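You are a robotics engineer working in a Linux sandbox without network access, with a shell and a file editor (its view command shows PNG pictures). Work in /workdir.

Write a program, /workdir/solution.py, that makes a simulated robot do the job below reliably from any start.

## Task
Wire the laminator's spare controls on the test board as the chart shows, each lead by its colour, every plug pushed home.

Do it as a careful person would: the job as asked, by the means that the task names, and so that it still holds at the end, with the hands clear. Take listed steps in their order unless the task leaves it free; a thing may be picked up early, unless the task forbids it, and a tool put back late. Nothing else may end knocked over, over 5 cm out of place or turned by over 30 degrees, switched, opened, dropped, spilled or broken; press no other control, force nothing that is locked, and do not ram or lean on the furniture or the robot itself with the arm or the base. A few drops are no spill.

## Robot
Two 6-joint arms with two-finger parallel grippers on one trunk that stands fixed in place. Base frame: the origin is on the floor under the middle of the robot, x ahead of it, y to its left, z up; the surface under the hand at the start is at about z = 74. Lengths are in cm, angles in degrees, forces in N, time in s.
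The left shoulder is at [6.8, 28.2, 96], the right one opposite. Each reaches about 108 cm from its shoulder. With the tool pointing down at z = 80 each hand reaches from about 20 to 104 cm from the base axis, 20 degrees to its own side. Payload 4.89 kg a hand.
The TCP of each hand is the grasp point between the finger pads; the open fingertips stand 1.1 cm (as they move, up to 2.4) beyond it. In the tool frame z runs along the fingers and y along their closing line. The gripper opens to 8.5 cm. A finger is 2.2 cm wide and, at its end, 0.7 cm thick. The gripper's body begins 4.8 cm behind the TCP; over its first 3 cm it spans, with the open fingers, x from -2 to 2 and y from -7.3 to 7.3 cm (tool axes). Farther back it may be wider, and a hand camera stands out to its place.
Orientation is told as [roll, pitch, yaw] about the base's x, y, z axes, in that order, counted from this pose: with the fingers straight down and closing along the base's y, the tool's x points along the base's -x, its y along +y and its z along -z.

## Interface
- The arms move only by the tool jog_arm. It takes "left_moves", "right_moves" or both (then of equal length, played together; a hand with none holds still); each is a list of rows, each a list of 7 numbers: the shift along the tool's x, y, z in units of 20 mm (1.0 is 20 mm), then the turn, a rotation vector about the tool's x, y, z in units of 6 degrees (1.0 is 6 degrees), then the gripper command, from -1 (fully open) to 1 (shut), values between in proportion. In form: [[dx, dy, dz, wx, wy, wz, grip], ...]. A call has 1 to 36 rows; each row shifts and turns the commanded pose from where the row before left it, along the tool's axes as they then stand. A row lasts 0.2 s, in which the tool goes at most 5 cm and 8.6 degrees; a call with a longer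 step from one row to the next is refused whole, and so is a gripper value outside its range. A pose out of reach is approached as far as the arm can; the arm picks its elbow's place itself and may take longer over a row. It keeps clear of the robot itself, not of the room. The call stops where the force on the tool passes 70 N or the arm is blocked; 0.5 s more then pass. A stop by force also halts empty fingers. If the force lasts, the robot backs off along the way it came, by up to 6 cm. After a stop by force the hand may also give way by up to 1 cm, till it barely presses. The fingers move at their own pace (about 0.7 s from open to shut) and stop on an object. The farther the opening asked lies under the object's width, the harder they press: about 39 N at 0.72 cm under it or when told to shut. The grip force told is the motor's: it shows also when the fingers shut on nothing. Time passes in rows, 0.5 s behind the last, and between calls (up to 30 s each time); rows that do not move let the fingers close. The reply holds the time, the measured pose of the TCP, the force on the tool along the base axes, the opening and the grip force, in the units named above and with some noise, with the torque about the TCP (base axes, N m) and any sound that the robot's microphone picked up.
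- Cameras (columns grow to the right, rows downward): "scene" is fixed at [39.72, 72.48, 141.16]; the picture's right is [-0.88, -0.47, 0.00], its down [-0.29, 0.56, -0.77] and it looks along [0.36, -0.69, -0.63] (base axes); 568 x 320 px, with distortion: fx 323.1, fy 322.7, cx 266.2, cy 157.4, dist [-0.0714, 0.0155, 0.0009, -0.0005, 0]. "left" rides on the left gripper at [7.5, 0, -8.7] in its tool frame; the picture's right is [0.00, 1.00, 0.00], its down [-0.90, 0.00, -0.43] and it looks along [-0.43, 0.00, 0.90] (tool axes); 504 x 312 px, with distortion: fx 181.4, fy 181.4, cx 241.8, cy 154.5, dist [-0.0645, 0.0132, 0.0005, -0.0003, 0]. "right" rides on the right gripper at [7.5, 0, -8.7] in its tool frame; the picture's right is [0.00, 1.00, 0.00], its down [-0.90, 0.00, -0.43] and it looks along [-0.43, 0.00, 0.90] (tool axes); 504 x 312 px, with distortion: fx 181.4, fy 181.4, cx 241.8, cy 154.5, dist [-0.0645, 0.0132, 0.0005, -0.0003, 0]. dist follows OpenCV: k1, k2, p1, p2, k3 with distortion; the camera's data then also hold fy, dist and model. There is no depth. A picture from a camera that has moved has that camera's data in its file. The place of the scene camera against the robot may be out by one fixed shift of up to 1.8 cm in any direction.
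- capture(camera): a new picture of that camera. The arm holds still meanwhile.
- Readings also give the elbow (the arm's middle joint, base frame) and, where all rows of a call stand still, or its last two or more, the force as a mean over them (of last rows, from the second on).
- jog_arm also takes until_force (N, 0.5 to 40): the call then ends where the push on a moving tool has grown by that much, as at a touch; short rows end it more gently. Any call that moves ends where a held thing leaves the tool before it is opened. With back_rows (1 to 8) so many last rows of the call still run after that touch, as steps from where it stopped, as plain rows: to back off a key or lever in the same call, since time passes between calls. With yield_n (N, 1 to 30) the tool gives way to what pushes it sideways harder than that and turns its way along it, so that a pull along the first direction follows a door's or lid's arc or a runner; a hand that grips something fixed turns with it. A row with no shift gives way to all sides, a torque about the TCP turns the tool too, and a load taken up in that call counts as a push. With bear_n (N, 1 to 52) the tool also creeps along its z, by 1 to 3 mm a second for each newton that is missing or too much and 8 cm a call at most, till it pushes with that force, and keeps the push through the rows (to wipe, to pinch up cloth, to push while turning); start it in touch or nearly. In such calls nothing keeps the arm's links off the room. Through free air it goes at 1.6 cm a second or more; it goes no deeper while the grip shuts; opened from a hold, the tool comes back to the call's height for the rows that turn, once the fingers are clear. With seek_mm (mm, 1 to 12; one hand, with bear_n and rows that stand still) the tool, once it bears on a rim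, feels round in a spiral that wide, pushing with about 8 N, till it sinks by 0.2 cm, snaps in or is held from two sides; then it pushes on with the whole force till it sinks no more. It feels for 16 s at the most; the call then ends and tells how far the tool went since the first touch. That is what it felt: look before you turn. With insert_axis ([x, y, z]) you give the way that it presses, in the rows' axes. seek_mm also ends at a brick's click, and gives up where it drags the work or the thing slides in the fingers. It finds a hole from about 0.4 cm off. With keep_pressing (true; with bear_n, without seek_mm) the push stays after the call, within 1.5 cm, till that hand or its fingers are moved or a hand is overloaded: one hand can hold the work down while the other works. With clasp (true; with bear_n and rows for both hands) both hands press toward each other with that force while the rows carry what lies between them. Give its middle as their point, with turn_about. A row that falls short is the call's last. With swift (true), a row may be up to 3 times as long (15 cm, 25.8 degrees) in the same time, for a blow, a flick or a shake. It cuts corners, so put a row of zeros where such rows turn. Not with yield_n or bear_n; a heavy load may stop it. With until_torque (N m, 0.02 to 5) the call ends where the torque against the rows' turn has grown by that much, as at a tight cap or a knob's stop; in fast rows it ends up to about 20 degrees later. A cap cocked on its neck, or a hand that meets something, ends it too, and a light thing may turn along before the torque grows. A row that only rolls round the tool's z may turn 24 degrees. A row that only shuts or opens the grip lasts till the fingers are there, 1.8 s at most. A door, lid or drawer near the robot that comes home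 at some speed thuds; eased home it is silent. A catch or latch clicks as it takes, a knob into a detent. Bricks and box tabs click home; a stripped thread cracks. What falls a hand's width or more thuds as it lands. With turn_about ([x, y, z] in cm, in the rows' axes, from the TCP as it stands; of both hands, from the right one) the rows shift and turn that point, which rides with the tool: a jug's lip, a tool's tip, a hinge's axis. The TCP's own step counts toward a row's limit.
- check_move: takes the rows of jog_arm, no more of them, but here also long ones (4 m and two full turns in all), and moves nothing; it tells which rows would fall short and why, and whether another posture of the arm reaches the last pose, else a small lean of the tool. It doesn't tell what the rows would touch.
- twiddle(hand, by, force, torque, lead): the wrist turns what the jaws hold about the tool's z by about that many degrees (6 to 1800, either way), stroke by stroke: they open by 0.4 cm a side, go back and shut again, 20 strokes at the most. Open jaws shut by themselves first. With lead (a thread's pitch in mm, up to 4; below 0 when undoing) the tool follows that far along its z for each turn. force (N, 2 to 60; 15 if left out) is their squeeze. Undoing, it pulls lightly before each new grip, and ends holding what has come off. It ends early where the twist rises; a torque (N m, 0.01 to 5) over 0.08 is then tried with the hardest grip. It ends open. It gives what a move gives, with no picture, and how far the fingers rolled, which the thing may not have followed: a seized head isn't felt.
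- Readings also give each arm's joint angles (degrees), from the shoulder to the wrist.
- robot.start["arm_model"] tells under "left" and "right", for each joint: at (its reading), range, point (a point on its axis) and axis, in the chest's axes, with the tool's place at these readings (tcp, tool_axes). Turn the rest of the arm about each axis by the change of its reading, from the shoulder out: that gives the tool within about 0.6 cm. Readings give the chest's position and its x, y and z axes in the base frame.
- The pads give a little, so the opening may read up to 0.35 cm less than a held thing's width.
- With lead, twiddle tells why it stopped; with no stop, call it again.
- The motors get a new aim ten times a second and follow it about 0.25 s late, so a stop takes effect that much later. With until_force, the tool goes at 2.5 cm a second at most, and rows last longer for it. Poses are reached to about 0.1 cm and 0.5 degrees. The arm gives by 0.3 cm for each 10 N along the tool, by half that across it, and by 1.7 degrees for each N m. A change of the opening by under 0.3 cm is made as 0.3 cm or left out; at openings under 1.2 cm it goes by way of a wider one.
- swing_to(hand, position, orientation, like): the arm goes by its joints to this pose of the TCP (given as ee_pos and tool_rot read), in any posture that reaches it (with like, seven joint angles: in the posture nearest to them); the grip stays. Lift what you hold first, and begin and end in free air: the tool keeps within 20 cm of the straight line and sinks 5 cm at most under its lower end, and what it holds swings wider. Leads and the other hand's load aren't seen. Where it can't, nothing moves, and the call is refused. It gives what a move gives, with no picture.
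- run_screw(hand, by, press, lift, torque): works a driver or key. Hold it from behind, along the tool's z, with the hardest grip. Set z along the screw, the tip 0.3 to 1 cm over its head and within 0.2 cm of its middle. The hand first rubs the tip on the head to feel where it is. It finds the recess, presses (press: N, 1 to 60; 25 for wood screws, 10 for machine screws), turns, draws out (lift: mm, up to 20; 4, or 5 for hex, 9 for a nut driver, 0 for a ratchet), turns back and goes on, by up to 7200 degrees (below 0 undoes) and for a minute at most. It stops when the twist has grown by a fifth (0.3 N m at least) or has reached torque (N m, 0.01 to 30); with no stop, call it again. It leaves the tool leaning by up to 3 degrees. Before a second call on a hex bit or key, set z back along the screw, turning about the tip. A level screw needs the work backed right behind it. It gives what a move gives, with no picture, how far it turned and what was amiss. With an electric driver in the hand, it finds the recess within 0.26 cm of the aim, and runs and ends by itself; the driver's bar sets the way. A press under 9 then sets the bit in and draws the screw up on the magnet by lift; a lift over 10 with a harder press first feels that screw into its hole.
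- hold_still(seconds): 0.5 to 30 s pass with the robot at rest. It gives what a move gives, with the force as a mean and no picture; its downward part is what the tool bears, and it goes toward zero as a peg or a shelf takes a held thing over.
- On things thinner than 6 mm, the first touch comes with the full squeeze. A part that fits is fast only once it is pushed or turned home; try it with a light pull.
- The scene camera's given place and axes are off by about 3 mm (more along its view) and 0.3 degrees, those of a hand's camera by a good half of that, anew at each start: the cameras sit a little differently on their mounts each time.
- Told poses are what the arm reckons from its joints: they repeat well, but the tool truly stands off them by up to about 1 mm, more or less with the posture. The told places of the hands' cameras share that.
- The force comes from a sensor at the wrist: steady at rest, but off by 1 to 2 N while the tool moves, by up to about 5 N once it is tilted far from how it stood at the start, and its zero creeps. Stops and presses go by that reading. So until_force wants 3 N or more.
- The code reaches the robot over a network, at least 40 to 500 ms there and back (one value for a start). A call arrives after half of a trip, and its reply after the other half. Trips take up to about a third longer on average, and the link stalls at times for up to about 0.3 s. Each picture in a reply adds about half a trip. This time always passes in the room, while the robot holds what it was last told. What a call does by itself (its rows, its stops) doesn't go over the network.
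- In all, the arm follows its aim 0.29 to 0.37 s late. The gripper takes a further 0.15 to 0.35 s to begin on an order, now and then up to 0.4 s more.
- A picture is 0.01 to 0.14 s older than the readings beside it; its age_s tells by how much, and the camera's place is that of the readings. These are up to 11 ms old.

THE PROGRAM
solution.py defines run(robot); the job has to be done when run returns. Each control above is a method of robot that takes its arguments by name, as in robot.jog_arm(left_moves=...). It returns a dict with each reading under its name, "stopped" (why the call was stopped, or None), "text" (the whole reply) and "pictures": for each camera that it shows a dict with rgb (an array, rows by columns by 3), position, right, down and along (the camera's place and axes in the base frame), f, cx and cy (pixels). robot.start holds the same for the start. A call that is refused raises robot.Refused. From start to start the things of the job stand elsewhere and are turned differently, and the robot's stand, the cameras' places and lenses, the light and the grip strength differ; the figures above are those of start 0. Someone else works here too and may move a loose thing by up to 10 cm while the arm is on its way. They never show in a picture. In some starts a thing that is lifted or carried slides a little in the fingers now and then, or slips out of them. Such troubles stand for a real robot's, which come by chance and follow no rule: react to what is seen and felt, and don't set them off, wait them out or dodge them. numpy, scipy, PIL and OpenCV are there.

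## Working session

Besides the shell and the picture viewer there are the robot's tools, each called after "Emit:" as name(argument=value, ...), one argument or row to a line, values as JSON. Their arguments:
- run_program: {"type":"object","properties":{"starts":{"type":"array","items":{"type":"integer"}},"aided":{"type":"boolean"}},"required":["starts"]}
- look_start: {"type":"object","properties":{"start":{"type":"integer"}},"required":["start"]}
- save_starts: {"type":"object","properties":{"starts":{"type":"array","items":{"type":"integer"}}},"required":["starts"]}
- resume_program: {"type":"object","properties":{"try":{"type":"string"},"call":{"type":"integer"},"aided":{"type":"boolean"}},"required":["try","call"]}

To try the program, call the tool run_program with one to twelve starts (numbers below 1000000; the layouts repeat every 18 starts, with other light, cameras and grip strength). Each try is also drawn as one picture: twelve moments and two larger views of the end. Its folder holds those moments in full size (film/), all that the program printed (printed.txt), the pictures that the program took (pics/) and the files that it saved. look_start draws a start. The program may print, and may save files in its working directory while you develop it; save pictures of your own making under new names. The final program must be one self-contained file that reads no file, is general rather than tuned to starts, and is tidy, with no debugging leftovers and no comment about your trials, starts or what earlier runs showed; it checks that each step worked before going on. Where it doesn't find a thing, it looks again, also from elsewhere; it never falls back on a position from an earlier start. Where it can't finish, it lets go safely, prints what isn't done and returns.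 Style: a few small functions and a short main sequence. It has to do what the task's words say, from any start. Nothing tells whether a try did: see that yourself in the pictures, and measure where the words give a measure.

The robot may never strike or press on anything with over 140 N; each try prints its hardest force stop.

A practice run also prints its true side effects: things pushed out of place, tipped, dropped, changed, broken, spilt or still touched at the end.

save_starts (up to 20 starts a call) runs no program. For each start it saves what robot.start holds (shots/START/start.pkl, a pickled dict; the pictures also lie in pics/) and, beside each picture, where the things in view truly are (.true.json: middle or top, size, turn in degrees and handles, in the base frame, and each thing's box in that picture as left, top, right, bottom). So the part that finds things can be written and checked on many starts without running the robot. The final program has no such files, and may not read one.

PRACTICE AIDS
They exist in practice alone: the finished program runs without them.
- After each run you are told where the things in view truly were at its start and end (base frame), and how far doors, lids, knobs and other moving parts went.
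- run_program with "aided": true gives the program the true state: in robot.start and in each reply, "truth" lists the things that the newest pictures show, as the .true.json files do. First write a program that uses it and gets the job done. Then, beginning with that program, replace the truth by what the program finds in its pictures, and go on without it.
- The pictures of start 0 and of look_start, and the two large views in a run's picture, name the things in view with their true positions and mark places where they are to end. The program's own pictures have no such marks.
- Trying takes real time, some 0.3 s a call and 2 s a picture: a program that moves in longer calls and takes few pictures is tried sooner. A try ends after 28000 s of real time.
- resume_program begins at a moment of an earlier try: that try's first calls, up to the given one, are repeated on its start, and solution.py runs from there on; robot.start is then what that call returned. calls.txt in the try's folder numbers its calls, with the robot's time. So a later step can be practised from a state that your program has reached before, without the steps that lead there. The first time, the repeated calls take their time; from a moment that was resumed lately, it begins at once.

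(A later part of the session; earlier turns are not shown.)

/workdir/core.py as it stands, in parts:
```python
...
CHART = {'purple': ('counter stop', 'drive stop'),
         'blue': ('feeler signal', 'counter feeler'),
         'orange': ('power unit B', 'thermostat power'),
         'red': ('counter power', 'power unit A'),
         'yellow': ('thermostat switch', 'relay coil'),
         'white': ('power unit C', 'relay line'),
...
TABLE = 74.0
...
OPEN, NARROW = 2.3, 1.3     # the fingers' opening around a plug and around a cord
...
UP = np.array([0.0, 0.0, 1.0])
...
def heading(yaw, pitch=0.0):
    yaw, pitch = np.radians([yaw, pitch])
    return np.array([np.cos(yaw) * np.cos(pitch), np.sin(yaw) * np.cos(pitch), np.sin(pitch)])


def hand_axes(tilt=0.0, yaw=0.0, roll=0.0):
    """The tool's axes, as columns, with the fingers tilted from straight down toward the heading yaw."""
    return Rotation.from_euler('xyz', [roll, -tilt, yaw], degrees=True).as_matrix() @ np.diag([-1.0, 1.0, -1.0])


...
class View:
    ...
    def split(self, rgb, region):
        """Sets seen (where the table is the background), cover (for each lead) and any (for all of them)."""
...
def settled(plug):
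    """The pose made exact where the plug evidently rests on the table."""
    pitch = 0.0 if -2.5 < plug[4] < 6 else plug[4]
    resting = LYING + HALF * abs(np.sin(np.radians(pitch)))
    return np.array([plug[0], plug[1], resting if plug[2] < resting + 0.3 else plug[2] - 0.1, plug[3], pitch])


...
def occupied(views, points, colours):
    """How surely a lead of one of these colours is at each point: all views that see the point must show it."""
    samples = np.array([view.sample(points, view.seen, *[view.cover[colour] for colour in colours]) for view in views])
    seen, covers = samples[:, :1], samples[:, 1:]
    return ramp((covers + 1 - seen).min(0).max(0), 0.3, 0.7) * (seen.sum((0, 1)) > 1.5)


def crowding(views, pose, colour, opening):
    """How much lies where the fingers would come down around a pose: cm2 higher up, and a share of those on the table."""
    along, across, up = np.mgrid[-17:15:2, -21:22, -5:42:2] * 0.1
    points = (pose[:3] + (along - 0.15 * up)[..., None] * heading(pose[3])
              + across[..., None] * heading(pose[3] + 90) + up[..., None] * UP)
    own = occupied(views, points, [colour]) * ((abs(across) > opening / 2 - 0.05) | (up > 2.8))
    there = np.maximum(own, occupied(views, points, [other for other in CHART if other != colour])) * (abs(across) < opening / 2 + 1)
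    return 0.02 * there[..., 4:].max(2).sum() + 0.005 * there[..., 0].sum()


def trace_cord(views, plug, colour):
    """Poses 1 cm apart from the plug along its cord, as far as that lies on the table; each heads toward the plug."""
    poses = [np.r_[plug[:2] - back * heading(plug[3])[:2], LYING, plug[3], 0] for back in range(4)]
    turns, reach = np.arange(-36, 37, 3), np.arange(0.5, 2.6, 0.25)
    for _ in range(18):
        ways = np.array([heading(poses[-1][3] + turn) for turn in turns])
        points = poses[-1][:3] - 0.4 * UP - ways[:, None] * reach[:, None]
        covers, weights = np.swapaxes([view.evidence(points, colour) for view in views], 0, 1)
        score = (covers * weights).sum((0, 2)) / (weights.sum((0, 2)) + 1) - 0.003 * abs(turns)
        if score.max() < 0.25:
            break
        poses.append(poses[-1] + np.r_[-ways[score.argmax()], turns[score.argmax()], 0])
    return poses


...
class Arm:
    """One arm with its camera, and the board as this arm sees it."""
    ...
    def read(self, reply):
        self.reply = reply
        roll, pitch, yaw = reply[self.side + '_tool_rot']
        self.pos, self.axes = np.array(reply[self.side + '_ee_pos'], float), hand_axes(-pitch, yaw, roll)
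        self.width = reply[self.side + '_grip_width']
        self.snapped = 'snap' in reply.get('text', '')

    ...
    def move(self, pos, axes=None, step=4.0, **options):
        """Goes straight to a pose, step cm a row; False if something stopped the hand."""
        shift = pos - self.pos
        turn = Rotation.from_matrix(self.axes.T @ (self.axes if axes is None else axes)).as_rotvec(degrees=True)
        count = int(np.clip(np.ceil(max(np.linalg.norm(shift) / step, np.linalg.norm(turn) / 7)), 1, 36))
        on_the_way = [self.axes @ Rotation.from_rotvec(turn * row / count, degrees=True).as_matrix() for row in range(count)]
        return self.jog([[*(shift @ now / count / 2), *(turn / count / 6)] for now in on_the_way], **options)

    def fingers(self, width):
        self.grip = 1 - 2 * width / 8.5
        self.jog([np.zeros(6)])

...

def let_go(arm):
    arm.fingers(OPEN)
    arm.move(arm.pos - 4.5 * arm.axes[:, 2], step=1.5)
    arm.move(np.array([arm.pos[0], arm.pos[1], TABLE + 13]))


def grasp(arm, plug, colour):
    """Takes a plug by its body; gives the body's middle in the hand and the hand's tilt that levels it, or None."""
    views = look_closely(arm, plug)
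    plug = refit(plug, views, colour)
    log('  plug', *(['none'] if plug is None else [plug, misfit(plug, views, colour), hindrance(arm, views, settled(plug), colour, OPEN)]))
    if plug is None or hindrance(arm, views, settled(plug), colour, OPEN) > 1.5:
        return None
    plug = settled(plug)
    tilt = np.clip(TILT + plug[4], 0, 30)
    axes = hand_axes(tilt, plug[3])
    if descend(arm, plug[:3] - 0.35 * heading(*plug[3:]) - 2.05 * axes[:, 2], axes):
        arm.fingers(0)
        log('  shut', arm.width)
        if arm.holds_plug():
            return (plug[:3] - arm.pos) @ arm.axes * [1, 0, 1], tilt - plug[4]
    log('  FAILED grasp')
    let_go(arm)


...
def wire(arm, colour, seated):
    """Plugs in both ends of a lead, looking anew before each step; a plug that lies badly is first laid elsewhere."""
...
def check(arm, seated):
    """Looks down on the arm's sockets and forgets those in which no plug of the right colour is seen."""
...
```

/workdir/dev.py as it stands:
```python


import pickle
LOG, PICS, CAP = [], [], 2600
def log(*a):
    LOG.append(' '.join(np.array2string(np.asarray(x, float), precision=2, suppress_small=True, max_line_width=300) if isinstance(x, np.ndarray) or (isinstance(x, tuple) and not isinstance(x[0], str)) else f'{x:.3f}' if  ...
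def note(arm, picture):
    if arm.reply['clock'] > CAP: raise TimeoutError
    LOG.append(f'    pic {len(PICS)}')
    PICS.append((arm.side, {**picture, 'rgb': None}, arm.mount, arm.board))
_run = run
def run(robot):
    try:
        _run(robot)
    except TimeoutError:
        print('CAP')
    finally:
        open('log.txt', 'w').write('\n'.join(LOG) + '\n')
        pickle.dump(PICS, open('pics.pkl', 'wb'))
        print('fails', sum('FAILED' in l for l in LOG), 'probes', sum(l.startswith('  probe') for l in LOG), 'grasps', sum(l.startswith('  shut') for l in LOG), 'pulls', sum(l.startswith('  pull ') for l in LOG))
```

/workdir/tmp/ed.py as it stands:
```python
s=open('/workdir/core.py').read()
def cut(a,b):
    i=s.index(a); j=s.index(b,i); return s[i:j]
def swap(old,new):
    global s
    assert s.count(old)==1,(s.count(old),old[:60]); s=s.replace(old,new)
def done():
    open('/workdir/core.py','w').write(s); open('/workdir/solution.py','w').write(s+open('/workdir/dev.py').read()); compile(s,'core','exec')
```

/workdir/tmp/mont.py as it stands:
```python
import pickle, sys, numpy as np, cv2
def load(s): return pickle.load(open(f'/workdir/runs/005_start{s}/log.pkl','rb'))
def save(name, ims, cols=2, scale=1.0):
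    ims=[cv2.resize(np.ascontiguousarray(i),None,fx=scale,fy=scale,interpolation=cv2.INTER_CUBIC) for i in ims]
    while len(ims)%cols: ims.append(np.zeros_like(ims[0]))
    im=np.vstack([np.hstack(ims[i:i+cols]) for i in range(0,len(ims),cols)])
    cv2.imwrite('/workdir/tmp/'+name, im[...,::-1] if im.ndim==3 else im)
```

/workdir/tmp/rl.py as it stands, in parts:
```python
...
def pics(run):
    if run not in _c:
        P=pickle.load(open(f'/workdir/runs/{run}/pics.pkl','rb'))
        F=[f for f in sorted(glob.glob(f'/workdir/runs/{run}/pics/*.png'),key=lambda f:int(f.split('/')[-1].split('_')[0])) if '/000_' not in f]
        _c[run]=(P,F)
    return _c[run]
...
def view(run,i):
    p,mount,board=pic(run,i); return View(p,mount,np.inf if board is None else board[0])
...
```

View /workdir/tmp/a.png

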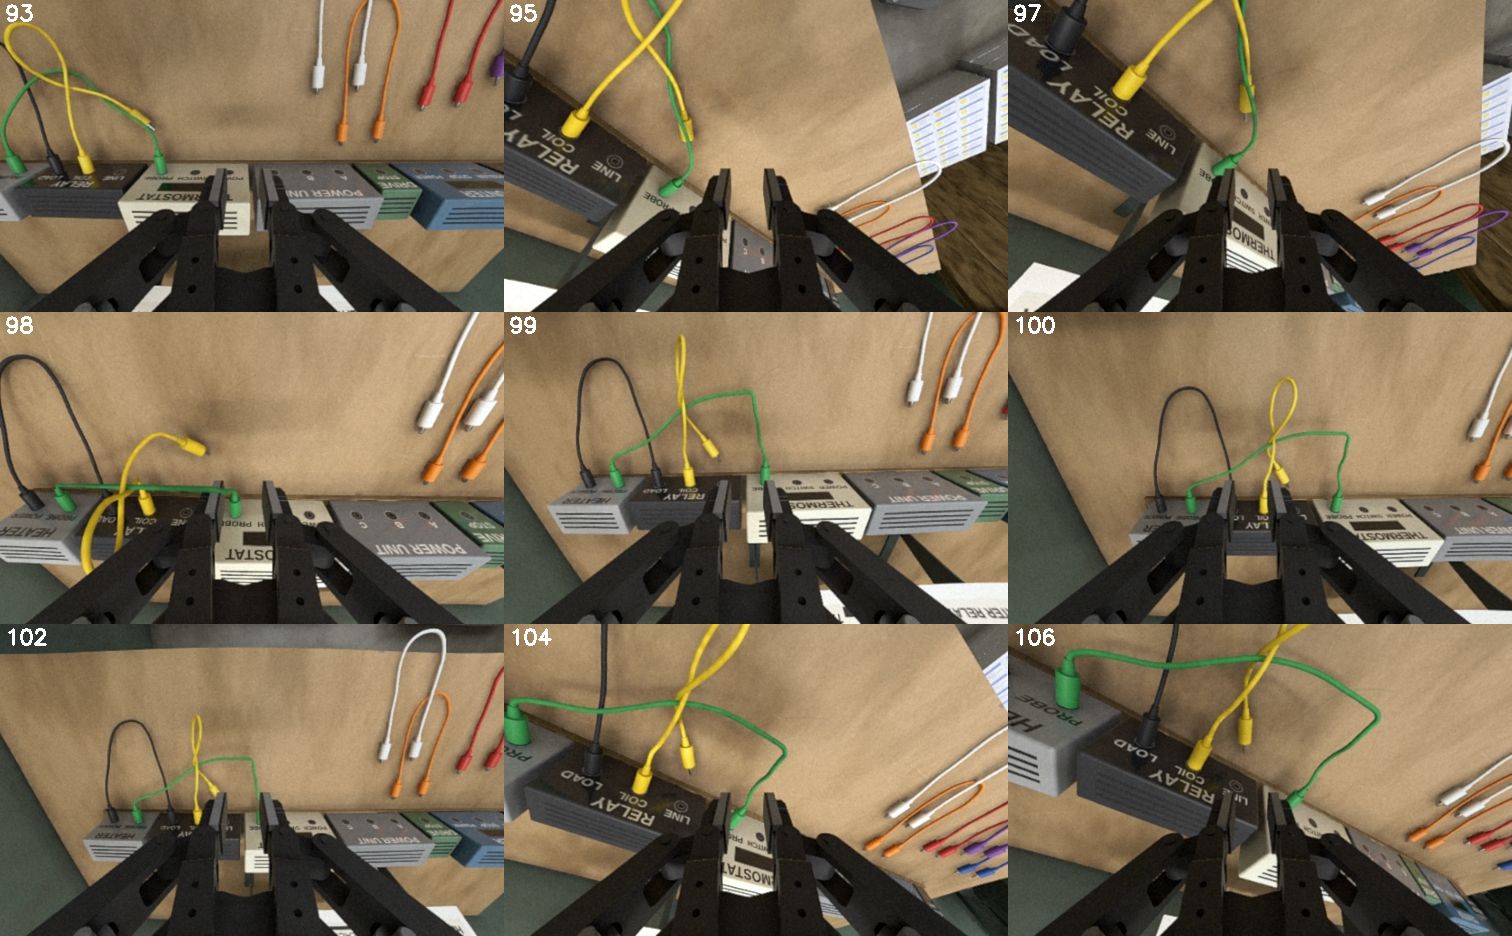

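```bash
cd /workdir && cp core.py tmp/core_v6.py && cat > tmp/exp3.py <<'E'

def log(*a): print(*[np.round(x,2) if isinstance(x,np.ndarray) else str(x)[:70] for x in a])
def note(*a): pass
def run(robot):
    L,R=Arm(robot,'left'),Arm(robot,'right')
    R.grip=1.0
    def snap(name):
        a=robot.capture(camera='right')['pictures']['right']['rgb']; b=robot.capture(camera='left')['pictures']['left']['rgb']
        cv2.imwrite(f'x_{name}.png',np.hstack([a,b])[...,::-1])
        print(name,R.pos,R.width,R.reply['right_force'])
    L.move(np.array([62,5,92.]),hand_axes(50,-50))
    L.move(np.array([66,1,85.]),hand_axes(50,-50))
    snap('0')
    R.fingers(OPEN); snap('1')
    R.move(R.pos-4.5*R.axes[:,2],step=1.5); snap('2')
    R.move(np.array([R.pos[0],R.pos[1],TABLE+13])); snap('3')
    R.move(np.array([R.pos[0],R.pos[1],TABLE+24]),step=0.5,until_force=5); snap('4')
E
cat core.py tmp/exp3.py > solution.py
```

```text
(no output)
```

Emit:
resume_program(
  try="016_start55",
  call=346,
)

```text
start 55: the program ran to its end; ended at 764 s after 16 calls; force stops 0; side effects: green lead is still touched; picture: runs/017_start55/film.png
truly, at the start (base frame, cm): blue lead middle [70.4, 29.6, 74.3]; blue plug middle [81.0, 33.0, 74.7], turned -97.0 degrees; blue plug middle [80.3, 27.4, 74.7], turned -97.0 degrees; purple lead middle [61.9, 33.4, 74.3]; purple plug middle [70.8, 39.4, 74.7], turned -71.0 degrees; purple plug middle [72.6, 34.1, 74.7], turned -71.0 degrees; red lead middle [68.6, 7.0, 74.3]; red plug middle [78.6, 10.3, 74.7], turned -87.0 degrees; red plug middle [78.9, 4.7, 74.7], turned -87.0 degrees; orange lead middle [71.7, 15.8, 74.3]; orange plug middle [81.4, 19.5, 74.7], turned -84.0 degrees; orange plug middle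 [82.0, 14.0, 74.7], turned -84.0 degrees; white lead middle [72.5, -9.8, 74.3]; white plug middle [82.5, -13.5, 74.7], turned -124.0 degrees; white plug middle [79.1, -17.9, 74.7], turned -126.0 degrees; yellow lead middle [70.4, -0.3, 74.6]
truly, at the end (base frame, cm): blue lead middle [66.5, 43.4, 74.3]; blue plug middle [75.4, 49.9, 74.7], turned -81.0 degrees; blue plug middle [77.0, 43.5, 74.7], turned -85.0 degrees; purple lead middle [61.9, 33.4, 74.3]; purple plug middle [70.8, 39.4, 74.7], turned -71.0 degrees; purple plug middle [72.6, 34.1, 74.7], turned -71.0 degrees; red lead middle [66.0, 27.0, 74.3]; red plug middle [75.8, 30.5, 74.7], turned -84.0 degrees; red plug middle [76.4, 25.2, 74.7], turned -88.0 degrees; orange lead middle [71.7, 15.8, 74.3]; orange plug middle [81.4, 19.5, 74.7], turned -84.0 degrees; orange plug middle [82.0, 13.9, 74.7], turned -84.0 degrees; white lead middle [64.0, 10.9, 74.4]; white plug middle [73.9, 14.5, 74.7], turned -84.0 degrees; white plug middle [74.4, 8.9, 74.7], turned -86.0 degrees; yellow lead middle [78.3, -21.4, 82.9]
0 [ 77.53 -12.51  76.64] 1.36 [1.3, -5.3, 1.3]
1 [ 77.53 -12.46  76.65] 2.28 [0.5, 0.0, -0.1]
2 [ 76.53 -12.39  81.01] 2.28 [1.2, -1.4, -0.9]
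3 [ 77.05 -12.65  86.03] 2.28 [20.0, -5.3, -21.5]
    stop stopped in row 4 (right hand): the force on the tool changed by as muc [ 77.13 -12.75  86.37] 2.28
4 [ 77.13 -12.75  86.37] 2.28 [6.9, -3.3, -7.9]
```

```bash
cd /workdir/runs/017_start55 && python - <<'E'
import cv2,numpy as np
ims=[cv2.imread(f'x_{k}.png') for k in (0,1,2,3)]
big=[]
for im in ims:
    big.append(np.hstack([im[:,:504], cv2.resize(im[0:208,504+84:504+420],(504,312),interpolation=cv2.INTER_CUBIC)]))
cv2.imwrite('/workdir/tmp/a.png',np.vstack([np.hstack(big[:2]),np.hstack(big[2:])]))
E
```

```text
(no output)
```

View /workdir/tmp/a.png

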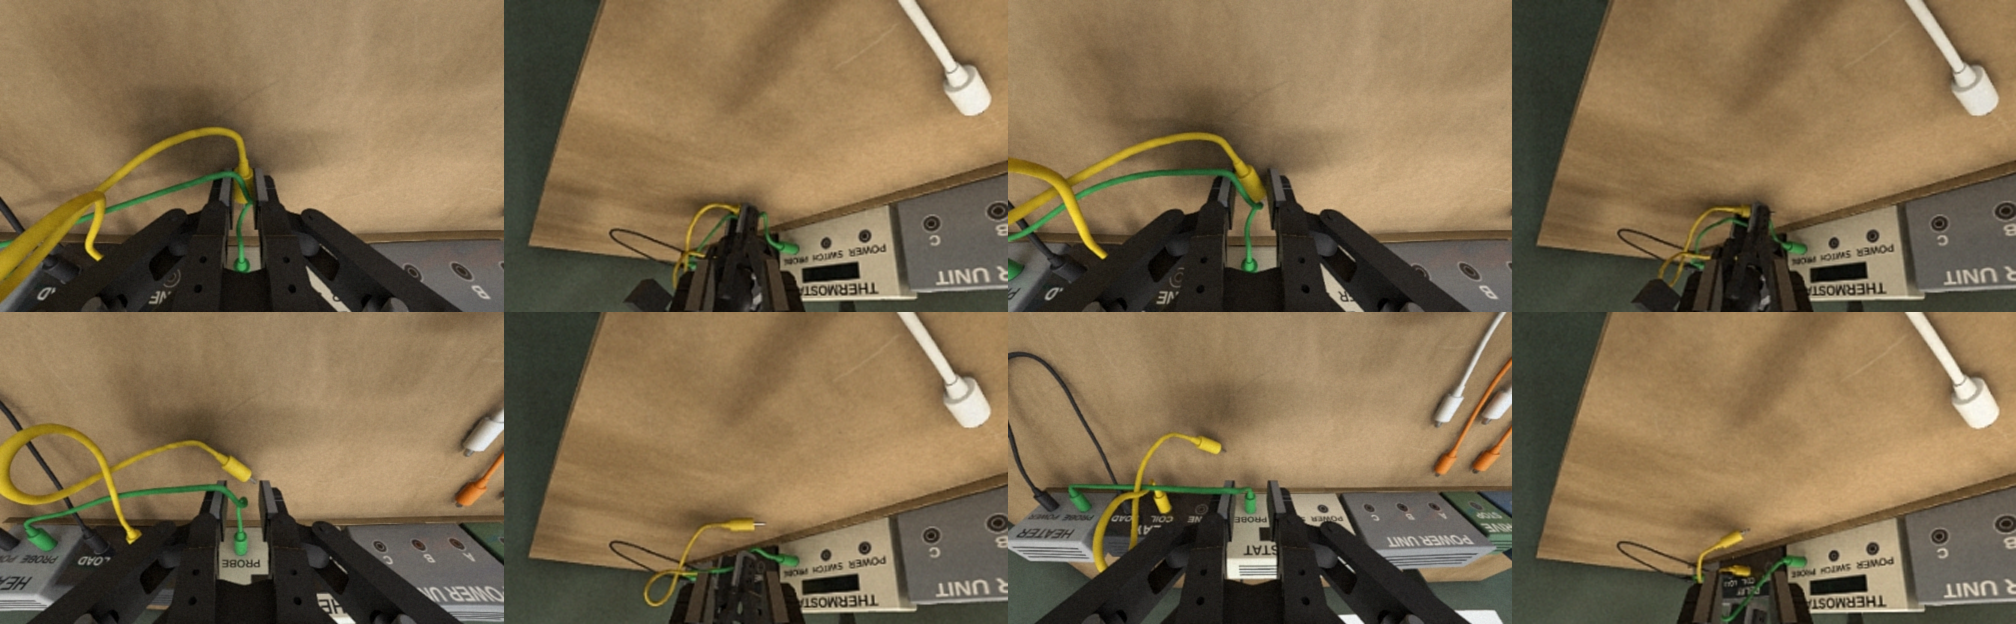

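```bash
cd /workdir && cat > tmp/exp3.py <<'E'

def log(*a): print(*[np.round(x,2) if isinstance(x,np.ndarray) else str(x)[:40] for x in a])
def note(*a): pass
def run(robot):
    R=Arm(robot,'right')
    R.grip=1.0
    ims=[]
    def snap(name):
        ims.append(robot.capture(camera='right')['pictures']['right']['rgb'])
        print(name,R.pos,R.width,R.reply['right_force'])
    R.fingers(OPEN)
    R.move(R.pos-4.5*R.axes[:,2],step=1.5); snap('2')
    for k in range(5):
        ok=R.move(np.array([R.pos[0],R.pos[1],TABLE+22]),step=0.5,until_force=5); snap('up')
        if ok: break
        f=np.array(R.reply['right_force'])*[1,1,0]
        to=R.pos+3*f/np.linalg.norm(f); to[0]=min(to[0],83)
        R.move(to,step=1); snap('way')
    while len(ims)%3: ims.append(0*ims[0])
    cv2.imwrite('x.png',np.vstack([np.hstack(ims[k:k+3]) for k in range(0,len(ims),3)])[...,::-1])
E
cat core.py tmp/exp3.py > solution.py
```

```text
(no output)
```

Emit:
resume_program(
  try="016_start55",
  call=346,
)

```text
start 55: the program ran to its end; ended at 764 s after 9 calls; force stops 0; side effects: none; picture: runs/018_start55/film.png
truly, at the start (base frame, cm): blue lead middle [70.4, 29.6, 74.3]; blue plug middle [81.0, 33.0, 74.7], turned -97.0 degrees; blue plug middle [80.3, 27.4, 74.7], turned -97.0 degrees; purple lead middle [61.9, 33.4, 74.3]; purple plug middle [70.8, 39.4, 74.7], turned -71.0 degrees; purple plug middle [72.6, 34.1, 74.7], turned -71.0 degrees; red lead middle [68.6, 7.0, 74.3]; red plug middle [78.6, 10.3, 74.7], turned -87.0 degrees; red plug middle [78.9, 4.7, 74.7], turned -87.0 degrees; orange lead middle [71.7, 15.8, 74.3]; orange plug middle [81.4, 19.5, 74.7], turned -84.0 degrees; orange plug middle [82.0, 14.0, 74.7],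 turned -84.0 degrees; white lead middle [72.5, -9.8, 74.3]; white plug middle [82.5, -13.5, 74.7], turned -124.0 degrees; white plug middle [79.1, -17.9, 74.7], turned -126.0 degrees; yellow lead middle [70.4, -0.3, 74.6]
truly, at the end (base frame, cm): blue lead middle [66.5, 43.4, 74.3]; blue plug middle [75.4, 49.9, 74.7], turned -81.0 degrees; blue plug middle [77.0, 43.5, 74.7], turned -85.0 degrees; purple lead middle [61.9, 33.4, 74.3]; purple plug middle [70.8, 39.4, 74.7], turned -71.0 degrees; purple plug middle [72.6, 34.1, 74.7], turned -71.0 degrees; red lead middle [66.0, 27.0, 74.3]; red plug middle [75.8, 30.5, 74.7], turned -84.0 degrees; red plug middle [76.4, 25.2, 74.7], turned -88.0 degrees; orange lead middle [71.7, 15.8, 74.3]; orange plug middle [81.4, 19.5, 74.7], turned -84.0 degrees; orange plug middle [82.0, 13.9, 74.7], turned -84.0 degrees; white lead middle [64.0, 10.9, 74.4]; white plug middle [73.9, 14.5, 74.7], turned -84.0 degrees; white plug middle [74.4, 8.9, 74.7], turned -86.0 degrees; yellow lead middle [75.1, -23.4, 79.2]
2 [ 76.51 -12.36  80.97] 2.28 [1.5, -0.8, -1.0]
    stop stopped in row 8 (right hand): the force [ 76.6  -12.43  83.43] 2.28
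up [ 76.6  -12.43  83.43] 2.28 [3.7, -1.9, -2.7]
way [ 79.18 -13.74  83.5 ] 2.24 [0.1, 0.0, 0.0]
up [ 79.07 -13.78  95.96] 2.24 [0.1, -0.1, -0.6]
```

View /workdir/runs/018_start55/x.png

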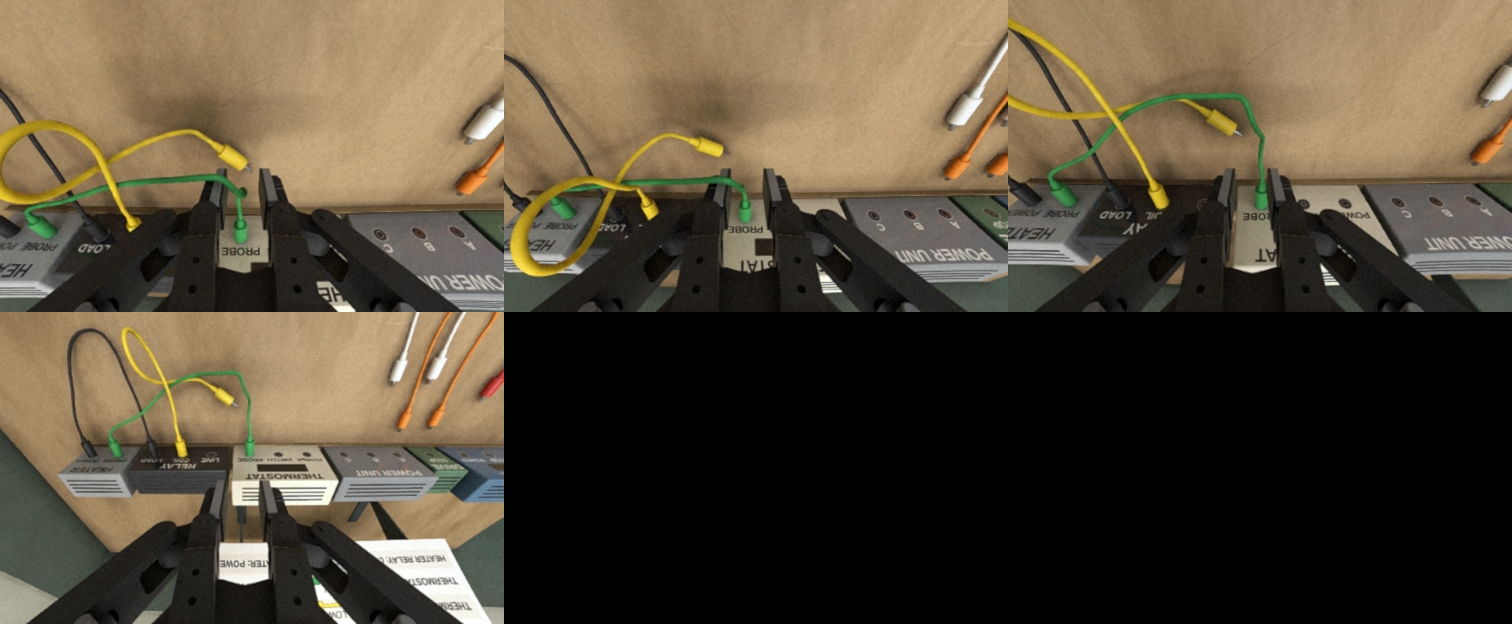

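```bash
cd /workdir/tmp && cat rl.py && cat > t11.py <<'E'
from rl import *
import glob,re,sys
def parts(views,pose,colour,opening):
    along, across, up = np.mgrid[-17:15:2, -21:22, -5:42:2] * 0.1
    points = (pose[:3] + (along - 0.15 * up)[..., None] * heading(pose[3]) + across[..., None] * heading(pose[3] + 90) + up[..., None] * UP)
    other=occupied(views, points, [o for o in CHART if o != colour])
    return 0.02*(other*(abs(across)<opening/2))[...,4:].max(2).sum(), 0.02*(other*(abs(across)<opening/2+1))[...,4:].max(2).sum()
for d in sorted(glob.glob('/workdir/runs/01[56]_start*')):
    run=d.split('/')[-1]; L=open(d+'/log.txt').read().split('\n')
    for k,l in enumerate(L):
        if l and l[0]!=' ' and not l.startswith(('board','check')): colour=l.split()[1] if l.startswith('aside') else l.split()[0]
        m=re.match(r'  plug \[(.*)\] (\S+) (\S+)',l)
        if m and float(m.group(3))>0.35 and float(m.group(3))<19:
            i=int(L[k-3].split()[1]); V=[view(run,j) for j in (i,i+1,i+2)]
            p=settled(np.array(m.group(1).split(),float))
            nxt=[]
            for x in L[k+1:k+14]:
                if x and x[0]!=' ': break
                if 'FAILED' in x or 'True' in x or 'laid' in x: nxt.append(x.split()[0])
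            print(run,i,colour,p.round(1),'h',m.group(3),'trapped %.2f other %.2f'%parts(V,p,colour,OPEN),nxt,flush=True)
E
python t11.py
```

```text
import sys,time,glob,pickle; sys.path.insert(0,'/workdir')
import numpy as np, cv2, core
from mont import save
core.log=lambda *a:None
from core import *
np.set_printoptions(precision=2,suppress=True,linewidth=200)
_c={}
def pics(run):
    if run not in _c:
        P=pickle.load(open(f'/workdir/runs/{run}/pics.pkl','rb'))
        F=[f for f in sorted(glob.glob(f'/workdir/runs/{run}/pics/*.png'),key=lambda f:int(f.split('/')[-1].split('_')[0])) if '/000_' not in f]
        _c[run]=(P,F)
    return _c[run]
def pic(run,i):
    P,F=pics(run); side,p,mount,board=P[i]
    return {**p,'rgb':cv2.imread(F[i])[...,::-1].copy()},mount,board
def view(run,i):
    p,mount,board=pic(run,i); return View(p,mount,np.inf if board is None else board[0])
def img(run,i,label=True):
    im=np.ascontiguousarray(pic(run,i)[0]['rgb'][::-1,::-1])
    if label: cv2.putText(im,f'{run[4:]} #{i}',(3,12),0,0.4,(255,255,0))
    return im
PAL=dict(blue=(40,90,255),purple=(170,40,230),red=(255,30,30),orange=(255,140,0),yellow=(255,255,0),green=(0,220,0),white=(255,255,255),black=(0,255,255))
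def paint(v):
    im=v.seen[...,None]*np.array([45,45,45.])
    for c in PAL: im=im+v.cover[c][...,None]*np.array(PAL[c])
    return np.clip(im,0,255).astype(np.uint8)[::-1,::-1]
015_start45 104 white [72.   7.2 75.2  9.6  0. ] h 1.212 trapped 0.05 other 0.96 ['push']
015_start45 163 purple [81.3 37.5 74.7 50.4  0. ] h 0.372 trapped 0.00 other 0.00 ['laid']
015_start45 238 purple [ 70.6  40.7  75.2 144.6 -21.7] h 0.659 trapped 0.19 other 0.39 ['push']
015_start48 119 white [71.9 17.8 74.7  2.7  0. ] h 0.649 trapped 0.00 other 0.43 ['push']
015_start49 104 white [69.2 19.3 74.7 -3.9  0. ] h 0.381 trapped 0.22 other 0.22 ['push']
015_start50 110 white [70.9 11.3 74.8 99.8 -3.7] h 1.149 trapped 0.18 other 0.77 ['push']
015_start50 130 orange [71.3  4.7 74.7  8.4  0. ] h 1.409 trapped 0.00 other 0.00 ['push']
015_start50 136 orange [73.5  8.4 74.7 49.2  0. ] h 0.601 trapped 0.10 other 0.54 ['push']
015_start51 7 blue [71.2 23.6 74.7  0.5  0. ] h 0.740 trapped 0.00 other 0.36 ['laid']
015_start51 65 black [ 76.7 -22.2  74.7  55.4   0. ] h 0.435 trapped 0.00 other 0.38 ['push']
016_start45 104 white [71.9 15.3 74.7  5.9  0. ] h 1.712 trapped 0.52 other 1.71 []
016_start45 122 white [ 79.6   2.2  75.   46.5 -13.2] h 0.780 trapped 0.12 other 0.62 ['push']
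016_start45 167 purple [81.4 37.6 74.7 57.2  0. ] h 0.417 trapped 0.00 other 0.00 ['laid']
016_start45 179 purple [ 76.3  32.6  74.7 -41.3   0. ] h 0.974 trapped 0.00 other 0.00 ['FAILED']
016_start50 104 white [ 70.5  18.   74.7 -22.9   0. ] h 0.447 trapped 0.00 other 0.10 ['push']
016_start50 110 white [73.2 11.9 74.9 95.  -7.6] h 1.342 trapped 0.20 other 0.90 ['FAILED']
016_start55 95 yellow [ 79.9 -16.   74.7  46.1   0. ] h 0.912 trapped 0.86 other 0.86 ['FAILED', 'laid']
016_start59 62 black [ 77.  -34.1  74.7   2.4   0. ] h 0.982 trapped 0.00 other 0.00 ['push']
016_start62 74 green [79.  -7.3 74.7 -1.6  0. ] h 0.378 trapped 0.00 other 0.25 ['push']
016_start62 80 green [76.2 -6.  74.8 79.8 -4. ] h 0.803 trapped 0.16 other 0.49 ['push']
016_start68 110 white [71.5 10.9 74.8 97.9 -3.6] h 0.864 trapped 0.08 other 0.47 ['push']
016_start68 140 orange [73.5 20.3 74.7 76.2  0. ] h 1.220 trapped 0.26 other 0.93 ['push']
```

```bash
cd /workdir/tmp && python - <<'E'
from ed import *
swap(cut("def let_go(arm):","def grasp(arm"),'''def let_go(arm):
    """Opens the fingers and lifts them out slowly; the hand gives way to a cord that has caught on one of them."""
    arm.fingers(OPEN)
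    arm.move(arm.pos - 4.5 * arm.axes[:, 2], step=0.5, until_force=5)
    for _ in range(5):
        if arm.move(np.array([*arm.pos[:2], TABLE + 23]), step=0.5, until_force=5):
            return
        log('  CAUGHT', arm.pos, np.array(arm.force))
        arm.move(arm.pos + 3 * heading(np.degrees(np.arctan2(arm.force[1], arm.force[0]))), step=0.5, until_force=8)


''')
swap("""        self.width = reply[self.side + '_grip_width']
""","""        self.width, self.force = reply[self.side + '_grip_width'], reply[self.side + '_force']
""")
swap(cut("def crowding(views","def trace_cord"),'''def crowding(views, pose, colour, opening):
    """How much lies where the fingers would come down around a pose: cm2 higher up, and a share of those on the table.

    Another lead's cord that would be shut in between the fingers counts most.
    """
    along, across, up = np.mgrid[-17:15:2, -21:22, -5:42:2] * 0.1
    points = (pose[:3] + (along - 0.15 * up)[..., None] * heading(pose[3])
              + across[..., None] * heading(pose[3] + 90) + up[..., None] * UP)
    between = abs(across) < opening / 2 - 0.05
    own = occupied(views, points, [colour]) * (~between | (up > 2.8))
    others = occupied(views, points, [other for other in CHART if other != colour])
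    there = np.maximum(own, others) * (abs(across) < opening / 2 + 1)
    higher, shut_in = (0.02 * part[..., 4:].max(2).sum() for part in (there, others * between))
    return higher + 0.005 * there[..., 0].sum() + 4 * max(0, shut_in - 0.3)


''')
done()
E
python - <<'E'
import pickle,numpy as np
P=pickle.load(open('/workdir/runs/016_start55/pics.pkl','rb')); print(P[92][0],list(np.round(P[92][2],3)),list(np.round(P[92][3],3)))
b=np.round(P[92][3],3).tolist(); m=np.round(P[92][2],3).tolist()
open('/workdir/tmp/exp4.py','w').write(f'''
def run(robot):
    R=Arm(robot,'right'); R.board,R.mount=np.array({b}),np.array({m})
    seated=set(CHART['black']+CHART['green']+('relay coil',))
    wire(R,'yellow',seated); check(R,seated); print(sorted(seated))
''')
E
cd /workdir && cat core.py tmp/exp4.py dev.py > solution.py
```

```text
right [np.float64(0.02), np.float64(0.202), np.float64(-0.211), np.float64(0.116), np.float64(0.158), np.float64(-0.019)] [np.float64(86.887), np.float64(0.964), np.float64(0.009)]
```

Emit:
resume_program(
  try="016_start55",
  call=322,
)

```text
start 55: the program ran to its end; ended at 1017 s after 171 calls; force stops 0; side effects: none; picture: runs/019_start55/film.png
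truly, at the start (base frame, cm): blue lead middle [70.4, 29.6, 74.3]; blue plug middle [81.0, 33.0, 74.7], turned -97.0 degrees; blue plug middle [80.3, 27.4, 74.7], turned -97.0 degrees; purple lead middle [61.9, 33.4, 74.3]; purple plug middle [70.8, 39.4, 74.7], turned -71.0 degrees; purple plug middle [72.6, 34.1, 74.7], turned -71.0 degrees; red lead middle [68.6, 7.0, 74.3]; red plug middle [78.6, 10.3, 74.7], turned -87.0 degrees; red plug middle [78.9, 4.7, 74.7], turned -87.0 degrees; orange lead middle [71.7, 15.8, 74.3]; orange plug middle [81.4, 19.5, 74.7], turned -84.0 degrees; orange plug middle [82.0, 14.0, 74.7], turned -84.0 degrees; white lead middle [72.5, -9.8, 74.3]; white plug middle [82.5, -13.5, 74.7], turned -124.0 degrees; white plug middle [79.1, -17.9, 74.7], turned -126.0 degrees; yellow lead middle [70.4, -0.3, 74.6]
truly, at the end (base frame, cm): blue lead middle [66.5, 43.4, 74.3]; blue plug middle [75.4, 49.9, 74.7], turned -81.0 degrees; blue plug middle [77.0, 43.5, 74.7], turned -85.0 degrees; purple lead middle [61.9, 33.4, 74.3]; purple plug middle [70.8, 39.4, 74.7], turned -71.0 degrees; purple plug middle [72.6, 34.1, 74.7], turned -71.0 degrees; red lead middle [66.0, 27.0, 74.3]; red plug middle [75.8, 30.5, 74.7], turned -84.0 degrees; red plug middle [76.4, 25.2, 74.7], turned -88.0 degrees; orange lead middle [71.7, 15.8, 74.3]; orange plug middle [81.4, 19.5, 74.7], turned -84.0 degrees; orange plug middle [82.0, 13.9, 74.7], turned -84.0 degrees; white lead middle [64.0, 10.9, 74.4]; white plug middle [73.9, 14.5, 74.7], turned -84.0 degrees; white plug middle [74.4, 8.9, 74.7], turned -86.0 degrees; yellow lead middle [79.1, -15.2, 78.8]
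['heater power', 'heater probe', 'relay coil', 'relay load', 'thermostat probe', 'thermostat switch']
fails 0 probes 1 grasps 1 pulls 0
```

```bash
cd /workdir && grep -v -E 'cand|pic ' runs/019_start55/log.txt | sed 's/the force on the tool changed by as much.*got//' | cut -c1-160; python - <<'E'
import glob,cv2,numpy as np
fs=[f for f in sorted(glob.glob('/workdir/runs/019_start55/pics/*.png'),key=lambda f:int(f.split('/')[-1].split('_')[0])) if '/000_' not in f]
print(len(fs))
L=open('/workdir/runs/019_start55/log.txt').read().split('\n')
idx=[int(L[k+2].split()[1]) for k,l in enumerate(L) if l.startswith('yellow')]
off=len(fs)-sum(l.startswith('    pic') for l in L)
ims=[]
for i in idx+[len(fs)-off-1]:
    im=np.ascontiguousarray(cv2.imread(fs[i+off])[::-1,::-1]); cv2.putText(im,str(i),(5,20),0,0.7,(255,255,255),2); ims.append(im)
while len(ims)%3: ims.append(0*ims[0])
cv2.imwrite('/workdir/tmp/a.png',np.vstack([np.hstack(ims[k:k+3]) for k in range(0,len(ims),3)]))
E
```

```text
yellow ['thermostat switch'] 704.500
  crowd 3.799 1 21
  hold 4.099 [ 79.53 -16.02  74.83  55.43   7.14] 0 1
  plug [ 79.95 -16.    74.79  45.9    2.42] 0.085 3.043
yellow ['thermostat switch'] 720.400
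  crowd 4.192 -1 11
  hold 4.492 [ 79.49 -16.15  74.62  56.17  11.14] 0 -1
  plug [ 79.96 -15.96  74.7   46.42   1.48] 0.088 2.856
yellow ['thermostat switch'] 744.500
  crowd 7.421 -1 5
  hold 7.471 [ 79.35 -16.25  74.79  56.04  10.67] 0 -1
  plug [ 79.96 -15.99  74.74  45.77   2.83] 0.088 3.057
yellow ['thermostat switch'] 770.300
  crowd 7.314 1 6
  hold 5.650 [ 76.65 -20.26  74.7   53.26   0.  ] 5 1
  down [0.08 0.01 0.03]
  pinch 0.320 [ 0.2 -0.5 -0.4]
  place 75.387 -14.336 0.000 4.335
    stop stopped in row 2 (right hand):  [ 76.14 -20.93  77.01] 0.320
  laid [ 5.93 -6.4   0.15]
yellow ['thermostat switch'] 819.900
  crowd 2.770 1 18
  hold 3.070 [ 79.33 -18.06  74.82  58.08  -2.48] 0 1
  plug [ 79.73 -17.97  74.79  50.48  -7.2 ] 0.102 2.803
yellow ['thermostat switch'] 833.900
  crowd 2.396 1 15
  hold 2.696 [ 79.38 -18.07  74.81  57.45   0.29] 0 1
  plug [ 79.71 -18.01  74.91  50.8   -6.19] 0.096 2.825
yellow ['thermostat switch'] 850.400
  crowd 4.821 1 18
  hold 4.946 [ 77.45 -21.47  74.7   69.3    0.  ] 4 1
    stop stopped in row 7 (right hand):  [ 77.53 -21.44  76.78] 1.320
  down [0.08 0.03 0.28]
  pinch 0.320 [-0.2 -0.2  0.5]
  place 75.387 -14.836 0.000 4.350
    stop stopped in row 2 (right hand):  [ 77.38 -21.98  77.18] 0.360
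    stop stopped in row 10 (right hand):  [ 77.47 -21.57  77.54] 0.360
    stop stopped in row 5 (right hand):  [ 77.59 -21.51  77.02] 0.360
  laid [ 6.2  -6.67  0.52]
yellow ['thermostat switch'] 892.900
  crowd 9.302 1 16
  hold 5.484 [ 78.18 -22.57  74.7   68.52   0.  ] 4 1
    stop stopped in row 7 (right hand):  [ 78.21 -22.62  76.79] 1.240
  down [ 0.03 -0.05  0.29]
  pinch 0.280 [ 0.4 -0.6  0.1]
  place 75.387 -16.836 0.000 4.410
    stop stopped in row 4 (right hand):  [ 71.43 -16.84  76.77] 0.280
  laid [ 0.04 -0.    0.27]
yellow ['thermostat switch'] 941.300
  crowd 0.047 -1 16
  hold 0.336 [ 74.13 -14.76  74.79  47.07   2.55] 0 -1
  plug [ 74.24 -14.72  74.67  46.09   0.72] 0.042 0.046
  down [ 0.04 -0.01 -0.06]
  shut 1.400
    stop stopped in row 10 (right hand):  [84.48 -7.84 79.98] 1.400
  probe 0 0 [ 1.05 -0.    0.04] False
    stop stopped in row 13 (right hand):  [84.8  -7.81 79.95] 1.400
  push 28 [1.37 0.03 0.01] True 1.400
check heater power -0.200 0.076
check relay load -0.200 0.052
check thermostat probe -0.100 0.063
check heater probe -0.000 0.057
check relay coil 0.200 0.045
check thermostat switch 0.200 0.050
60
```

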